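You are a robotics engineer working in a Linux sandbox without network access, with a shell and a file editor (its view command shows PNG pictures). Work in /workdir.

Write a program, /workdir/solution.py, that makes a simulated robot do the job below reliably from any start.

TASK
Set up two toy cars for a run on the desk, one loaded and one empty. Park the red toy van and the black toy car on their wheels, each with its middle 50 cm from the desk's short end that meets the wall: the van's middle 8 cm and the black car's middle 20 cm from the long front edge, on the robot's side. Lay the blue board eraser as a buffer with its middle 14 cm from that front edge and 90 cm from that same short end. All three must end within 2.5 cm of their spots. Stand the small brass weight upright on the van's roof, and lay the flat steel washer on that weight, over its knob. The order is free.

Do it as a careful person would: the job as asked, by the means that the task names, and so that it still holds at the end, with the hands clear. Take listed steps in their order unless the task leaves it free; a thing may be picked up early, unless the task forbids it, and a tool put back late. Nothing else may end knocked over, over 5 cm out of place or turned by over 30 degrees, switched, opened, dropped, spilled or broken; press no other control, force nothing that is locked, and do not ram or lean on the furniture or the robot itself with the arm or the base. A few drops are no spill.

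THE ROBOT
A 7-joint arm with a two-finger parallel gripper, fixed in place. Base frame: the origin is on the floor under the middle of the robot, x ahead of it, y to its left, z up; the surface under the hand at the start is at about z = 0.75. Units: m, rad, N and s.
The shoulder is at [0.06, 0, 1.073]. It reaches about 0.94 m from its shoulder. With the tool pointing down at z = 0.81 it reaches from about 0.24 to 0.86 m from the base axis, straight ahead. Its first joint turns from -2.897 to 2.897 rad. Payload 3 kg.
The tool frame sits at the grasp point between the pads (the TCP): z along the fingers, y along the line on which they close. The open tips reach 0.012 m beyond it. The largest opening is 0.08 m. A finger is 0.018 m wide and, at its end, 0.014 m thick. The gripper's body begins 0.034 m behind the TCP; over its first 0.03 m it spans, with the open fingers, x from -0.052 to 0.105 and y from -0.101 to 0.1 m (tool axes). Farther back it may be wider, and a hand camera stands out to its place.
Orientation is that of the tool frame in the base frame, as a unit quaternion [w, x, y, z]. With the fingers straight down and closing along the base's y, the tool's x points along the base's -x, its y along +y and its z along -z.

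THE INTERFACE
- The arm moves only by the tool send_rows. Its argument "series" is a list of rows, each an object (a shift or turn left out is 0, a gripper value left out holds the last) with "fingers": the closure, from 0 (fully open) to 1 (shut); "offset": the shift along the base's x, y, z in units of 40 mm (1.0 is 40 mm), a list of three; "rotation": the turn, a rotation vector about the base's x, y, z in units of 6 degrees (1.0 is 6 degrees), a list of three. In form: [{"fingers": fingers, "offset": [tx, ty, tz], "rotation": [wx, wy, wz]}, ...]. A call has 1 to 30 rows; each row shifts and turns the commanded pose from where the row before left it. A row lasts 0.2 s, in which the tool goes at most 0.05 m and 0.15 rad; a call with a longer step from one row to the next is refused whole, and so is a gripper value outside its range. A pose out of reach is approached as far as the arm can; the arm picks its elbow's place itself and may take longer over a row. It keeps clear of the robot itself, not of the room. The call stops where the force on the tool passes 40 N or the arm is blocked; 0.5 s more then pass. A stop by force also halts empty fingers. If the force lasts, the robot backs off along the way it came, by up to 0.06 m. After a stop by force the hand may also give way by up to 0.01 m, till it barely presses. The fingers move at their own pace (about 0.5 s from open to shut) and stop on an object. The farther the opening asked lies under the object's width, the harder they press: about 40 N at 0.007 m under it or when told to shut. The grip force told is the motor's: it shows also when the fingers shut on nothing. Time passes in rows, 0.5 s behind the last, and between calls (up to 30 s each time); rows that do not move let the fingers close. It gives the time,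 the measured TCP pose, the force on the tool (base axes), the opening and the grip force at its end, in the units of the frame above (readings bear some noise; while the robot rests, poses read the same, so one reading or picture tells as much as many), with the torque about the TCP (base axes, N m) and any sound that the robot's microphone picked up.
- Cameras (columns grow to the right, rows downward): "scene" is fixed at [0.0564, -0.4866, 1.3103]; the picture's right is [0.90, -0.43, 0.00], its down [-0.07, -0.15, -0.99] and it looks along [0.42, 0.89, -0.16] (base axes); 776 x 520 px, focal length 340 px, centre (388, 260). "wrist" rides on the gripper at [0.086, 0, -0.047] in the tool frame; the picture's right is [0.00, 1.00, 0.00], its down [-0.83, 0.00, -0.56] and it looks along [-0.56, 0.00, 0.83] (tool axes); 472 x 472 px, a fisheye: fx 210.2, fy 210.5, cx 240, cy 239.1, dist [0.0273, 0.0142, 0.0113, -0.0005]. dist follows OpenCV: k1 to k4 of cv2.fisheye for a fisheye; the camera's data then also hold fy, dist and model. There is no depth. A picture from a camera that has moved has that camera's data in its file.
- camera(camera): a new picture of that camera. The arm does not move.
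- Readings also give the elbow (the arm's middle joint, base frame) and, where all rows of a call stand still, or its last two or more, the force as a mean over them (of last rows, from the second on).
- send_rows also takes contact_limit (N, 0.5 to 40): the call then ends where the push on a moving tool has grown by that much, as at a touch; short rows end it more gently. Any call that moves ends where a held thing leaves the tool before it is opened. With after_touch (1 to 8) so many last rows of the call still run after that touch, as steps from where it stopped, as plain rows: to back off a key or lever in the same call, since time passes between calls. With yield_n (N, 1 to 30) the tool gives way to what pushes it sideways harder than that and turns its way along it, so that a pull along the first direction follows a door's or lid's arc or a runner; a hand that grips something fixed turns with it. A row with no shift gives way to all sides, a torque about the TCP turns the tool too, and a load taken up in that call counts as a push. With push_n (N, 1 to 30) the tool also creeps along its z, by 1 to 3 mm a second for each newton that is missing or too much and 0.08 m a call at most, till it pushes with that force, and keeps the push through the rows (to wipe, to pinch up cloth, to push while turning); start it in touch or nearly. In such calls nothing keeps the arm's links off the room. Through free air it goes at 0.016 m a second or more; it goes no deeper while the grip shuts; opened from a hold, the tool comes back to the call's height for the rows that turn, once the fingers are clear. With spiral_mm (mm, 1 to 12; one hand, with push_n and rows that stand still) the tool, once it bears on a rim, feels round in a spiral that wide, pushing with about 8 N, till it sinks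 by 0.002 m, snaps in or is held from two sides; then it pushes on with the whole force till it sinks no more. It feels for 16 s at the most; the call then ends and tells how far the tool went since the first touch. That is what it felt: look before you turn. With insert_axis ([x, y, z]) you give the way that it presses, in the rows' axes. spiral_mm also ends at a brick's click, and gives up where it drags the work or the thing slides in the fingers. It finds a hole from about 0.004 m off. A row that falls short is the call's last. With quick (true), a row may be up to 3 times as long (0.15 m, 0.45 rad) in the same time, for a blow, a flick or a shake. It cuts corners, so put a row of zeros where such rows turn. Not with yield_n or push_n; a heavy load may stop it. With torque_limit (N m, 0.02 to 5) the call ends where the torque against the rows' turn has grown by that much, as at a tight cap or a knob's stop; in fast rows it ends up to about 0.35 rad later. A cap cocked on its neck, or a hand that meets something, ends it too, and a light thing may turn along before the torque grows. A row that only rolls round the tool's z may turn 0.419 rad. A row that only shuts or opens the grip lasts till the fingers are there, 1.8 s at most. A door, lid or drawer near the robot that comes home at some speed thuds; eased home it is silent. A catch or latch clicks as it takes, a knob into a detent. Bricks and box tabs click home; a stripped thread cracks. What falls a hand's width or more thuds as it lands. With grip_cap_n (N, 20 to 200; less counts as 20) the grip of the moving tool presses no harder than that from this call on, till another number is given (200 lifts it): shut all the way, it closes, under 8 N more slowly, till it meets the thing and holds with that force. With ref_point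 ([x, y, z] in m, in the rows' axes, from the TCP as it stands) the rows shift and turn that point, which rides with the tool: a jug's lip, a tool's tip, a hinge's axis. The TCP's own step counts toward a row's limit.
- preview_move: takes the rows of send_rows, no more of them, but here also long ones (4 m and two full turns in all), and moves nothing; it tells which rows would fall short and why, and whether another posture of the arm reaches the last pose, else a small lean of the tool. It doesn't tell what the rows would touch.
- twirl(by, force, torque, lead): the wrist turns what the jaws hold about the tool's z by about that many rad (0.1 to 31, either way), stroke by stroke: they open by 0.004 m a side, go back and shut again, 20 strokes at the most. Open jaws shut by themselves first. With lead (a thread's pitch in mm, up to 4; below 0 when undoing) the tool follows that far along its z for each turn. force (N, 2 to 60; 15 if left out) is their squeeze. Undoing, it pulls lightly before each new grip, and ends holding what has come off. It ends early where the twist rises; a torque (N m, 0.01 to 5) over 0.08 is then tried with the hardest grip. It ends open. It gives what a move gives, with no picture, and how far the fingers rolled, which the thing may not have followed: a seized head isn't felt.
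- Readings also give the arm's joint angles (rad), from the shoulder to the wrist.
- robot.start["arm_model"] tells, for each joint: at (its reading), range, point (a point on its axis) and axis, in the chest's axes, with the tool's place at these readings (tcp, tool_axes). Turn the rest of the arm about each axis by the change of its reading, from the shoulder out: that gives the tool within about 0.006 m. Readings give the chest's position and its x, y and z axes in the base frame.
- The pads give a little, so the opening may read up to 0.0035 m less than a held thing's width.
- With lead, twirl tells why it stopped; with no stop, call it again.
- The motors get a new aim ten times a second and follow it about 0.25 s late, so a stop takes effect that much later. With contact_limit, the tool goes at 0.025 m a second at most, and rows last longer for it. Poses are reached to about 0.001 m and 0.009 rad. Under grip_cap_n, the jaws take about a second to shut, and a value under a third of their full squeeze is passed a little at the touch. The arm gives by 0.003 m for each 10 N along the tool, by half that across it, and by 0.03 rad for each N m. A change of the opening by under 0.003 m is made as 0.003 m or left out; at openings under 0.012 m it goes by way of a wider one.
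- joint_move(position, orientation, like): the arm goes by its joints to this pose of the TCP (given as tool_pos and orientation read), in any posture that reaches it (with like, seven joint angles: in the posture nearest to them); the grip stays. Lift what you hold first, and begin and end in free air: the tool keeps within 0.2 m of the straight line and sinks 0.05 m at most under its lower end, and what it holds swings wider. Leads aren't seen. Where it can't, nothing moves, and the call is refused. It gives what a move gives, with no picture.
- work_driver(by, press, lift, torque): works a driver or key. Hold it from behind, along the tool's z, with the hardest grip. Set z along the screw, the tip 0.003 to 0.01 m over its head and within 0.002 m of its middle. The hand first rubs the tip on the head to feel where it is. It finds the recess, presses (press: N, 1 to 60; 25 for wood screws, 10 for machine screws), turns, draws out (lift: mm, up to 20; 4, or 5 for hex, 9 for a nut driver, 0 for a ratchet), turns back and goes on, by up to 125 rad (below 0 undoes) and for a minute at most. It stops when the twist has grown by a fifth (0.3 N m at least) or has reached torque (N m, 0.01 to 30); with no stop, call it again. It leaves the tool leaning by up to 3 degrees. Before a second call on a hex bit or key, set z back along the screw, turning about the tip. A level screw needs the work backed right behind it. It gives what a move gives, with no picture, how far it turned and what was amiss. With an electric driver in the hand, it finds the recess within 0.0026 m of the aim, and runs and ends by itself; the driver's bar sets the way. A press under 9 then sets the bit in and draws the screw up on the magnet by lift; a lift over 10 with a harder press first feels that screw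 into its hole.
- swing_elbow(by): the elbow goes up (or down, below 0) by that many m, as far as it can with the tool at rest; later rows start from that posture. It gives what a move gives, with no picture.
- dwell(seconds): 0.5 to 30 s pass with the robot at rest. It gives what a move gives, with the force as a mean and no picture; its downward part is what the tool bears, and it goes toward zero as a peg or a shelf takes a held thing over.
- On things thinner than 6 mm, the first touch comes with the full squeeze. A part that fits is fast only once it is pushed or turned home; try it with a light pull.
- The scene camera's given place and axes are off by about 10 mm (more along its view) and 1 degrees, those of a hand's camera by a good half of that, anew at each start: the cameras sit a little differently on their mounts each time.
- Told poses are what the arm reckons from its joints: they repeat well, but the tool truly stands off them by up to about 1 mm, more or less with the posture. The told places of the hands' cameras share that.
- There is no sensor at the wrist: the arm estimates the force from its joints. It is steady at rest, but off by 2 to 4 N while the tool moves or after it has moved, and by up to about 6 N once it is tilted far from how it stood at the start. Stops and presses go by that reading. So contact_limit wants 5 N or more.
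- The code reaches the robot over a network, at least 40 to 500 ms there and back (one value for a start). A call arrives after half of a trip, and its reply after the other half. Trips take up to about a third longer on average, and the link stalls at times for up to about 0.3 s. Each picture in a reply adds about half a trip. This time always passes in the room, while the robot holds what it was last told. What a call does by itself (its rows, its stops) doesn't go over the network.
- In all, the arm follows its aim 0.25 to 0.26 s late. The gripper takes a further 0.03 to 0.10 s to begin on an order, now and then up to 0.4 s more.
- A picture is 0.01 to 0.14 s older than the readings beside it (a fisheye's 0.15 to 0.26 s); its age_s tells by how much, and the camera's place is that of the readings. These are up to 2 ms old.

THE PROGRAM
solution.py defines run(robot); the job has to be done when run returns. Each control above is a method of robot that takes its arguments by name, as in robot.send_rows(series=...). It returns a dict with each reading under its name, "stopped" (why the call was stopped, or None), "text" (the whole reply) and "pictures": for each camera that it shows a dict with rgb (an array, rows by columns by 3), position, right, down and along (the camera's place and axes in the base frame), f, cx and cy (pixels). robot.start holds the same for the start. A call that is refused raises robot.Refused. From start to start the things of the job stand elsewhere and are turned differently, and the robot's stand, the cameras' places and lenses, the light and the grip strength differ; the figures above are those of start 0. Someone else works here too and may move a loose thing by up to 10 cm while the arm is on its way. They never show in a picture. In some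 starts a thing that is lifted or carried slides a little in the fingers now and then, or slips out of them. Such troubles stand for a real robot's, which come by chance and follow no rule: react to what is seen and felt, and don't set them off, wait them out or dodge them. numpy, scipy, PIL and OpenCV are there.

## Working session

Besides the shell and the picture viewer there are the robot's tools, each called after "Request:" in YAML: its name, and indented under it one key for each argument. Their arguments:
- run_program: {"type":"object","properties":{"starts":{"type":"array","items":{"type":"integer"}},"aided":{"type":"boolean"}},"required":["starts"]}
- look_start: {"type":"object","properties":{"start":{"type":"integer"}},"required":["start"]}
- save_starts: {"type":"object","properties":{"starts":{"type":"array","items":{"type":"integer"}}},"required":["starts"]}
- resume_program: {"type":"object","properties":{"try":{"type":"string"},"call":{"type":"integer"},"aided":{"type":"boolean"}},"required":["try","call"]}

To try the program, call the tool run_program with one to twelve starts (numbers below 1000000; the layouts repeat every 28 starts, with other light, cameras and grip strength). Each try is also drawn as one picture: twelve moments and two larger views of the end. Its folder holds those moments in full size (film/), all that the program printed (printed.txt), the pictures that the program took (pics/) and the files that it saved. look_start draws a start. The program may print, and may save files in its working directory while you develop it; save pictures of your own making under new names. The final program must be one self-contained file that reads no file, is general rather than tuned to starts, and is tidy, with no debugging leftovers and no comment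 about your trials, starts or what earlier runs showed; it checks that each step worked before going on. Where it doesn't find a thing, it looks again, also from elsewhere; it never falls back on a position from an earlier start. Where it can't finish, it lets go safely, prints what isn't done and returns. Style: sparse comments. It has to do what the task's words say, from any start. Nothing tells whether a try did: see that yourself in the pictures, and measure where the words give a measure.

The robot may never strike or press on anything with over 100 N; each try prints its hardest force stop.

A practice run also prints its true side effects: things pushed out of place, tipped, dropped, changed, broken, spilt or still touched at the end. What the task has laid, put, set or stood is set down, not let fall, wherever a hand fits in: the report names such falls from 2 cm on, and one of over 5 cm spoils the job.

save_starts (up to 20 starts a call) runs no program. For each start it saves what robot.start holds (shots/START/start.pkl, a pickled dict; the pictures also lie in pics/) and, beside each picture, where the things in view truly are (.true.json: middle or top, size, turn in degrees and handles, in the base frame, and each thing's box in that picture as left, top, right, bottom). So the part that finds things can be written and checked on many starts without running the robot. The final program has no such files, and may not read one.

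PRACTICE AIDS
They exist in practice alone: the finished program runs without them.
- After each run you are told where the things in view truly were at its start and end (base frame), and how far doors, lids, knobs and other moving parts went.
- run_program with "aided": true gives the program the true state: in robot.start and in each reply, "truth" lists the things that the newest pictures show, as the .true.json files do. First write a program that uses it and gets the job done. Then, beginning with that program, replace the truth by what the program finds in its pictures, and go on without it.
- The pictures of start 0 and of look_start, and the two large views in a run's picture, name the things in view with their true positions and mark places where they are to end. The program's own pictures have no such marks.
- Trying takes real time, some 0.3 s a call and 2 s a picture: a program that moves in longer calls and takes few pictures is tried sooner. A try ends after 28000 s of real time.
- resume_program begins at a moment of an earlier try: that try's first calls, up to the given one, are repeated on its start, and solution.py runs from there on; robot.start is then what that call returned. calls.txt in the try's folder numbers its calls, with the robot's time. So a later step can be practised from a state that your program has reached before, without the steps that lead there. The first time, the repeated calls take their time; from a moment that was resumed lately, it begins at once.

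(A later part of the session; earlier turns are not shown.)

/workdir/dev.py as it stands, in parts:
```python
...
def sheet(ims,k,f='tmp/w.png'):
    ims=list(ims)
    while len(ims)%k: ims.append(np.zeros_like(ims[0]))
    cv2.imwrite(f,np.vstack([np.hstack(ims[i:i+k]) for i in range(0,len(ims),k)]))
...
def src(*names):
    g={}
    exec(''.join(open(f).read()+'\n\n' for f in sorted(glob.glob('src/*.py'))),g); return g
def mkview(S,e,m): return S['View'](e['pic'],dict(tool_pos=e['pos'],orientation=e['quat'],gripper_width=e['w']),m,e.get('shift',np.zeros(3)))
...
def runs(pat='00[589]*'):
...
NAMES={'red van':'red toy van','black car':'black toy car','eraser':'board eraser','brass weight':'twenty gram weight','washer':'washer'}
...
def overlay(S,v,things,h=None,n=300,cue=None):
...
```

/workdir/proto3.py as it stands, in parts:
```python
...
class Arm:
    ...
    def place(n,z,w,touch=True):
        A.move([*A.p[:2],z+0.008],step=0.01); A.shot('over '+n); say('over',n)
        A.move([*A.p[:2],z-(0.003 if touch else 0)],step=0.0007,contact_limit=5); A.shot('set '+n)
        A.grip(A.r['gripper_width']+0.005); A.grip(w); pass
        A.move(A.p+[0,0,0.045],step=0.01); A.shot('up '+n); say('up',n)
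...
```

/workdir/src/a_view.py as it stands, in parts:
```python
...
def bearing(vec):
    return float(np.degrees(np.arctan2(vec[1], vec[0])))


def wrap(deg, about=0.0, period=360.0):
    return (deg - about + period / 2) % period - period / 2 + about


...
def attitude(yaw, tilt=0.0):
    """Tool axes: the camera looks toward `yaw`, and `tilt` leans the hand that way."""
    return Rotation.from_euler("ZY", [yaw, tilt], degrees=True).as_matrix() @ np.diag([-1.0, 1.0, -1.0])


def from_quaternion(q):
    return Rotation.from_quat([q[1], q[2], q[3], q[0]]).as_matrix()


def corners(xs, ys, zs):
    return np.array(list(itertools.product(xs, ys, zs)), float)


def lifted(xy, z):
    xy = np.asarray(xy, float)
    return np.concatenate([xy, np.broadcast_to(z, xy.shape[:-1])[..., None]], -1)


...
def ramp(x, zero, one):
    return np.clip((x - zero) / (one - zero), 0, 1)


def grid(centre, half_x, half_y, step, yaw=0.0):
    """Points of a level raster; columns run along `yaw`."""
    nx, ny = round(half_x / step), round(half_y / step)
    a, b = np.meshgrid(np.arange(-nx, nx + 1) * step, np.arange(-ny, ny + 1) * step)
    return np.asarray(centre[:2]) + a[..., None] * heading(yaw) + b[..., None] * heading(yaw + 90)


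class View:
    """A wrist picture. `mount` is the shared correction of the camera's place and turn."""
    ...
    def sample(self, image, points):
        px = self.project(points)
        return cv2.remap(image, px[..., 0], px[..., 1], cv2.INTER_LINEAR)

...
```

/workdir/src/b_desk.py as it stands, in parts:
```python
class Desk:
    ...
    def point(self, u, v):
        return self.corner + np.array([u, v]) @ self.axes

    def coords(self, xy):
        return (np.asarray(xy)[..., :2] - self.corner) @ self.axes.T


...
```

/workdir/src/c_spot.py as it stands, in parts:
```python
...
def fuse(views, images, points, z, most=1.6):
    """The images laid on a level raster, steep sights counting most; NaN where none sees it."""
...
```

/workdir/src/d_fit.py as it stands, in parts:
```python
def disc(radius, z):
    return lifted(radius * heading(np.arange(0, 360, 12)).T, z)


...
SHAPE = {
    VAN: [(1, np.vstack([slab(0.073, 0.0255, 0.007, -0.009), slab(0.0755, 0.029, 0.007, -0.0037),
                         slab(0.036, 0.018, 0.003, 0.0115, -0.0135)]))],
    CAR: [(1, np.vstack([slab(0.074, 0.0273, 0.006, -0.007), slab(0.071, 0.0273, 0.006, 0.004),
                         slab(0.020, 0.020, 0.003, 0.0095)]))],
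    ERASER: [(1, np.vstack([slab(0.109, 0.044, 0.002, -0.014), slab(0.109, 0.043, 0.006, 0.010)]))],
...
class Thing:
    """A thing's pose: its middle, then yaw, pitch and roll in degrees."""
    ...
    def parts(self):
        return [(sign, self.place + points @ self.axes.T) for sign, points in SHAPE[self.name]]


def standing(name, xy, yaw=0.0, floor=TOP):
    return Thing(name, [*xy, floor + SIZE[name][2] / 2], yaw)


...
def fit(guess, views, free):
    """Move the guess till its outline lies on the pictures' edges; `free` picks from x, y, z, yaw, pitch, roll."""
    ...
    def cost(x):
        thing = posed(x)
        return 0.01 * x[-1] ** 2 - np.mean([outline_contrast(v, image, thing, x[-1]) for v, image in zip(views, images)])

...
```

```bash
cd /workdir && cat > src/e_room.py <<'E'
CELL = 0.004
CLUTTER = 0.025
HEADROOM = 0.006
RIM = 0.032


def span(a, b, step):
    return np.linspace(a, b, int(np.ceil(abs(b - a) / step)) + 1)


def hand_points(opening):
    """Points on the underside of the hand, in tool axes."""
    parts = [corners([-0.032, 0, 0.032], span(-0.102, 0.102, 0.016), [-0.034]),
             corners([-0.032, 0.032], span(-0.102, 0.102, 0.03), [-0.07, -0.1]),
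             corners(span(0.05, 0.105, 0.015), [-0.016, 0, 0.016], [-0.034]),
             corners([-0.052], span(-0.05, 0.05, 0.02), [-0.055, -0.1]),
             disc(0.05, -0.13)[::2], disc(0.085, -0.17)[::2]]
    for side in (-1, 1):
        parts.append(corners([-0.009, 0, 0.009], side * (opening / 2 + np.array([0, 0.007, 0.014])), [TIP]))
        parts.append(corners([-0.011, 0, 0.011], [side * (opening / 2 + 0.026)], [-0.015]))
    return np.vstack(parts)


def strain(place, yaw, tilt):
    """By how many metres a tool pose asks too much of the arm's length or of its last joint; 0 in reach."""
    along = attitude(yaw, tilt)[:, 2]
    wrist = place - 0.207 * along
    radial = np.arctan2(wrist[..., 1], wrist[..., 0])
    arm = wrist - lifted(0.06 * np.stack([np.cos(radial), np.sin(radial)], -1), 1.073)
    length = np.hypot(arm @ along, np.linalg.norm(np.cross(arm, along), axis=-1) - 0.088)
    twist = np.abs(yaw - np.degrees(radial) - 45) - 160
    return np.maximum(length - 0.708, 0) + np.maximum(0.3 - length, 0) + 0.002 * np.maximum(twist, 0)


class Room:
    """Heights over the desk: its clutter as surveyed, and the job's things as last seen."""

    def __init__(self, desk, views):
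        self.desk = desk
        self.points = grid(desk.point(0.76, 0.28), 0.76, 0.44, CELL, desk.yaw)
        self.origin = desk.coords(self.points[0, 0])
        self.u, self.v = np.moveaxis(desk.coords(self.points), -1, 0)
        wood = [ramp(np.abs(v.red), 0.2, 0.1) * ramp(np.abs(v.yellow), 0.3, 0.15) * v.plain for v in views]
        clutter = ~(fuse(views, wood, self.points, TOP + 0.003, 2.0) > 0.25) & (self.v > RIM + 0.004) & (self.u > 0.04)
        may_rise = ndimage.binary_dilation(clutter, iterations=3) | (self.v > 0.5)
        self.fixed = np.maximum(np.where(clutter, CLUTTER, -1), self.carve(views, may_rise)).astype(np.float32)

    def carve(self, views, may_rise):
        """Tall things are dark: keep the places in the air that look dark from every side."""
        darks = [cv2.morphologyEx((v.light < -0.45).astype(np.float32), cv2.MORPH_CLOSE, np.ones((9, 9))) for v in views]
        levels = np.arange(0.05, 0.2, 0.01)
        solid = []
        for level in levels:
            seen = dark = 0
            for view, image in zip(views, darks):
                value, clear = np.moveaxis(view.sample(np.dstack([image, view.clear]), lifted(self.points, TOP + level)), -1, 0)
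                seen, dark = seen + (clear > 0.99), dark + (clear > 0.99) * value
            solid.append((seen >= 3) & (dark > 0.85 * seen) & may_rise & (self.v > 0.1))
        solid = ndimage.binary_opening(np.array(solid), np.ones((3, 3, 3)))
        return np.where(solid, levels[:, None, None] + 0.01, -1).max(0)

    def erase(self, thing):
        """Take one of the job's things out of the fixed clutter."""
        self.fixed[self.footprint(thing, 0.005)] = -1
        clutter = self.fixed > 0
        self.fixed[self.footprint(thing, 0.014) & ~ndimage.binary_opening(clutter, np.ones((3, 3)))] = -1

    def cells(self, xy):
        at = np.rint((self.desk.coords(xy) - self.origin) / CELL).astype(int)
        return np.clip(at[..., 1], 0, self.u.shape[0] - 1), np.clip(at[..., 0], 0, self.u.shape[1] - 1)

    def footprint(self, thing, margin=0.0):
        mask = np.zeros(self.u.shape, np.uint8)
        rows, cols = self.cells(thing.points())
        cv2.fillConvexPoly(mask, cv2.convexHull(np.stack([cols, rows], 1).astype(np.int32)), 1)
        return cv2.distanceTransform(1 - mask, cv2.DIST_L2, 5) * CELL <= margin

    def heights(self, things, margin):
        heights = self.fixed.copy()
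        for thing in things:
            area = self.footprint(thing)
            heights[area] = np.maximum(heights[area], thing.points()[:, 2].max() - TOP)
        reach = np.linalg.norm(grid([0, 0], margin, margin, CELL), axis=-1) <= margin + CELL / 4
        return cv2.dilate(heights, reach.astype(np.uint8))

    def lift(self, heights, points):
        """How far these points would have to rise to clear everything."""
        return (heights[self.cells(points)] + HEADROOM - (points[..., 2] - TOP)).max(-1)

    def route(self, things, body, start, goal, tilt, least, rolls):
        """A low way for the hand and its load, as rows of x, y, lift and yaw; start and goal are (place, yaw)."""
        (place, yaw), (end, end_yaw) = start, goal
        step = 2 * CELL
        here, there = self.desk.coords(place), self.desk.coords(end)
        low = np.floor((np.minimum(np.minimum(here, there) - 0.15, [9, 0.04]) - here) / step)
        high = np.ceil((np.maximum(here, there) + 0.15 - here) / step)
        lattice = here + step * np.stack(np.meshgrid(np.arange(low[0], high[0] + 1), np.arange(low[1], high[1] + 1)), -1)
        xy, v = self.desk.corner + lattice @ self.desk.axes, lattice[..., 1]
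        turns = round((end_yaw - yaw) / 15)
        yaws = yaw + 15.0 * np.arange(min(turns, 0) - 6, max(turns, 0) + 7)
        maps = [np.pad(self.heights(things, margin), 100, mode="edge") for margin in (0.004, 0.016)]
        row, col = np.rint((lattice[0, 0] - self.origin)[::-1] / CELL).astype(int) + 100
        lifts = np.full((2, len(yaws), *v.shape), least)
        costs = np.zeros(lifts.shape[1:])
        for k, angle in enumerate(yaws):
            points = body @ attitude(angle, tilt).T
            shifts = np.rint(points[:, :2] @ self.desk.axes.T / CELL).astype(int) + [col, row]
            for (c, r), z in zip(shifts, points[:, 2] + place[2] - TOP):
                for lift, heights in zip(lifts[:, k], maps):
                    np.maximum(lift, heights[r:r + 2 * len(v):2, c:c + 2 * v.shape[1]:2] + HEADROOM - z, out=lift)
            askew = abs(np.sin(np.radians(angle - self.desk.yaw))) * rolls
            costs[k] = 1 + askew + (6 + 6 * askew) * ramp(v, 0.085, 0.03) + 3000 * strain(lifted(xy, place[2]), angle, tilt)
        extra = (lifts - least) / 0.02
        costs += 4 * extra[0] + extra[0] ** 2 + 1.5 * extra[1]
        first = (6 - min(turns, 0), -int(low[1]), -int(low[0]))
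        last = (first[0] + turns, *np.rint((there - lattice[0, 0])[::-1] / step).astype(int))
        k, r, c = cheapest_way(costs, first, last)
        way = np.column_stack([xy[r, c], ndimage.maximum_filter1d(lifts[0][k, r, c], 5), yaws[k]])
        way = np.vstack([way[:1], ndimage.uniform_filter1d(way, 3, axis=0), [*end[:2], way[-1, 2], end_yaw]])
        way[0, 2] = way[1, 2]
        return way


def cheapest_way(costs, first, last):
    """Indices of the cheapest chain of neighbouring cells through layers of cost."""
    index = np.arange(costs.size).reshape(costs.shape)
    links = [(index[:-1], index[1:], 1.5), (index[:, :-1], index[:, 1:], 1.0), (index[:, :, :-1], index[:, :, 1:], 1.0),
             (index[:, :-1, :-1], index[:, 1:, 1:], 1.42), (index[:, :-1, 1:], index[:, 1:, :-1], 1.42)]
    a, b, length = (np.concatenate([np.broadcast_to(link[i], link[0].shape).ravel() for link in links]) for i in range(3))
    graph = csr_matrix((length * (costs.flat[a] + costs.flat[b]), (a, b)), (costs.size,) * 2)
    previous = dijkstra(graph, directed=False, indices=index[last], return_predecessors=True)[1]
    chain = [index[first]]
    while chain[-1] != index[last]:
        chain.append(previous[chain[-1]])
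    return np.unravel_index(chain, costs.shape)
E
cat > src/f_arm.py <<'E'
class Mishap(Exception):
    """A step went wrong; things have to be looked at anew."""


class Arm:
    """Every move starts from the measured pose. A pose is x, y, z, yaw and tilt."""

    def __init__(self, robot):
        self.robot = robot
        self.mount = np.zeros(6)
        self.shifts = []
        self.yaw = 0.0
        self.load = None
        self.note(robot.start)

    def note(self, reading):
        self.reading = reading
        self.place = np.array(reading["tool_pos"])
        self.axes = from_quaternion(reading["orientation"])
        self.opening = reading["gripper_width"]
        self.yaw = wrap(bearing(self.axes[:, 1]) - 90, self.yaw)
        self.tilt = float(np.degrees(np.arcsin(self.axes[2, 0])))
        self.pose = np.r_[self.place, self.yaw, self.tilt]

    def send(self, rows, **limits):
        self.note(self.robot.send_rows(series=rows, **limits))
        stopped = self.reading["stopped"]
        if self.load and (abs(self.opening - self.load) > 0.0035 and self.load < 0.03 or self.opening < self.load / 2
                          or "left the tool" in (stopped or "")):
            raise Mishap("it slipped from the fingers")
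        return not stopped

    def follow(self, poses, step=0.035, **limits):
        """Go through the poses; False where the arm was stopped."""
        path = [self.pose]
        for pose in poses:
            leg = pose - path[-1]
            count = max(1, int(np.ceil(max(np.linalg.norm(leg[:3]) / step, np.linalg.norm(leg[3:]) / 6.5))))
            path.extend(np.linspace(path[-1], pose, count + 1)[1:])
        path = np.array(path + [path[-1]])
        axes = Rotation.from_matrix([self.axes] + [attitude(*pose[3:]) for pose in path[1:]])
        turns = (axes[1:] * axes[:-1].inv()).as_rotvec(degrees=True)
        turns /= np.maximum(1, np.linalg.norm(turns, axis=1, keepdims=True) / 8.4)
        rows = [{"offset": (shift / 0.04).tolist(), "rotation": (turn / 6).tolist()}
                for shift, turn in zip(np.diff(path[:, :3], axis=0), turns)]
        return all(self.send(rows[k:k + 30], **limits) for k in range(0, len(rows), 30))

    def move(self, *poses, step=0.035, **limits):
        if not self.follow(poses, step, **limits):
            raise Mishap("the arm was stopped")

    def settle(self, pose, within=0.0006):
        for _ in range(5):
            if np.linalg.norm(self.place[:2] - pose[:2]) < within and abs(self.yaw - pose[3]) < 1.5:
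                break
            self.move(pose, step=0.005)
        if np.linalg.norm(self.place - pose[:3]) > 0.004:
            raise Mishap("the arm does not get there")

    def rise(self, by, step=0.01):
        self.move(self.pose + [0, 0, by, 0, 0], step=step)

    def lower(self, pose, step=0.001, force=5):
        """Go down with care; True where something was touched."""
        return not self.follow([pose], step, contact_limit=force)

    def grip(self, opening):
        self.load = None
        self.send([{"fingers": float(np.clip(1 - opening / 0.08, 0, 1))}, {}, {}])

    def raise_elbow(self):
        if abs(self.reading["joint angles"][2]) > 0.3:
            self.note(self.robot.swing_elbow(by=0.3))

    def look(self, picture=None):
        picture = picture or self.robot.camera(camera="wrist")["pictures"]["wrist"]
        self.shifts.append(self.place + self.axes @ LENS - picture["position"])
        return View(picture, self.reading, self.mount, np.median(self.shifts[:12], 0))
E
python - <<'E'
s=open('/workdir/src/d_fit.py').read()
s=s.replace('''for sign, points in SHAPE[self.name]]
''','''for sign, points in SHAPE[self.name]]

    def points(self):
        return np.vstack([points for _, points in self.parts()])
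''')
open('/workdir/src/d_fit.py','w').write(s)
E
cat > t_pose.py <<'E'
from dev import *
S=src(); globals().update(S); ims=[]
for r,L,m in runs('00[89]*'):
    for n in (WEIGHT,VAN,CAR):
      tn=NAMES[n]
      for e in L[13:]:
        if tn not in [t['name'] for t in e['truth']] or e['tag'].split()[0] not in('look','loaded','stack','lost','end'): continue
        T=e['all'][tn]; v=mkview(S,e,m); pl=v.pose()[0]; sl=np.linalg.norm(pl[:2]-T['centre'][:2])/(pl[2]-0.76)
        if sl>0.45 or (n!=WEIGHT and T['tilt']<45 and not e['tag'].endswith(tn)): continue
        xy=T['centre'][:2]; fl=0.774 if T['centre'][2]>0.775 else 0.75
        if n==WEIGHT:
            a=fit(standing(n,xy,0,fl),[v],(0,1)); b=max((fit(Thing(n,[*xy,fl+0.008],y,90),[v],(0,1,3)) for y in range(0,360,45)),key=lambda t:t.score); x=''
        else:
            a=fit(standing(n,xy,T['yaw']),[v],(0,1,3)); B=[fit(Thing(n,[*xy,0.765],T['yaw']+y,0,ro),[v],(0,1,3)) for y in(0,180) for ro in(90,-90)]; b=max(B,key=lambda t:t.score); x=np.array([t.score for t in B])
        if T['tilt']>45: ims+=[overlay(S,v,[a],n=300),overlay(S,v,[b],n=300)]
        if T['tilt']>45 or a.score-b.score<0.15: print(r,n,e['tag'],'tilt',T['tilt'],'sl %.2f up %.2f side %.2f'%(sl,a.score,b.score),x)
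sheet(ims,6)
print([ (t,strain(np.array([0.91*np.cos(.40),0.91*np.sin(.40),0.7675]),163,t)) for t in(20,25,30,35,40)])
E
python t_pose.py
```

```text
008_start6 brass weight stack tilt 6 sl 0.39 up 0.33 side 0.23 
009_start12 brass weight loaded tilt 5 sl 0.45 up 0.51 side 0.42 
009_start14 brass weight loaded tilt 91 sl 0.31 up 0.40 side 0.46 
009_start14 brass weight stack tilt 91 sl 0.32 up 0.30 side 0.33 
009_start14 brass weight stack tilt 91 sl 0.44 up 0.25 side 0.34 
009_start14 brass weight end tilt 91 sl 0.35 up 0.50 side 0.39 
009_start14 red van loaded tilt 111 sl 0.24 up 0.22 side 0.29 [0.19 0.28 0.29 0.26]
009_start14 red van loaded tilt 111 sl 0.41 up 0.29 side 0.38 [0.38 0.19 0.22 0.37]
009_start14 red van stack tilt 111 sl 0.21 up 0.22 side 0.28 [0.18 0.27 0.28 0.25]
009_start14 red van end tilt 111 sl 0.37 up 0.19 side 0.45 [0.23 0.45 0.36 0.26]
009_start16 brass weight look twenty gram weight tilt 0 sl 0.44 up 0.54 side 0.44 
009_start16 red van look red toy van tilt 0 sl 0.13 up 0.42 side 0.29 [0.26 0.29 0.24 0.21]
009_start3 brass weight look twenty gram weight tilt 0 sl 0.43 up 0.58 side 0.44 
009_start3 brass weight loaded tilt 5 sl 0.45 up 0.54 side 0.43 
009_start5 red van look red toy van tilt 0 sl 0.41 up 0.68 side 0.54 [0.45 0.54 0.43 0.45]
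[(20, np.float64(0.015872203556494324)), (25, np.float64(0.00744301665210878)), (30, np.float64(0.00019415952545087656)), (35, np.float64(0.0)), (40, np.float64(0.0))]
```

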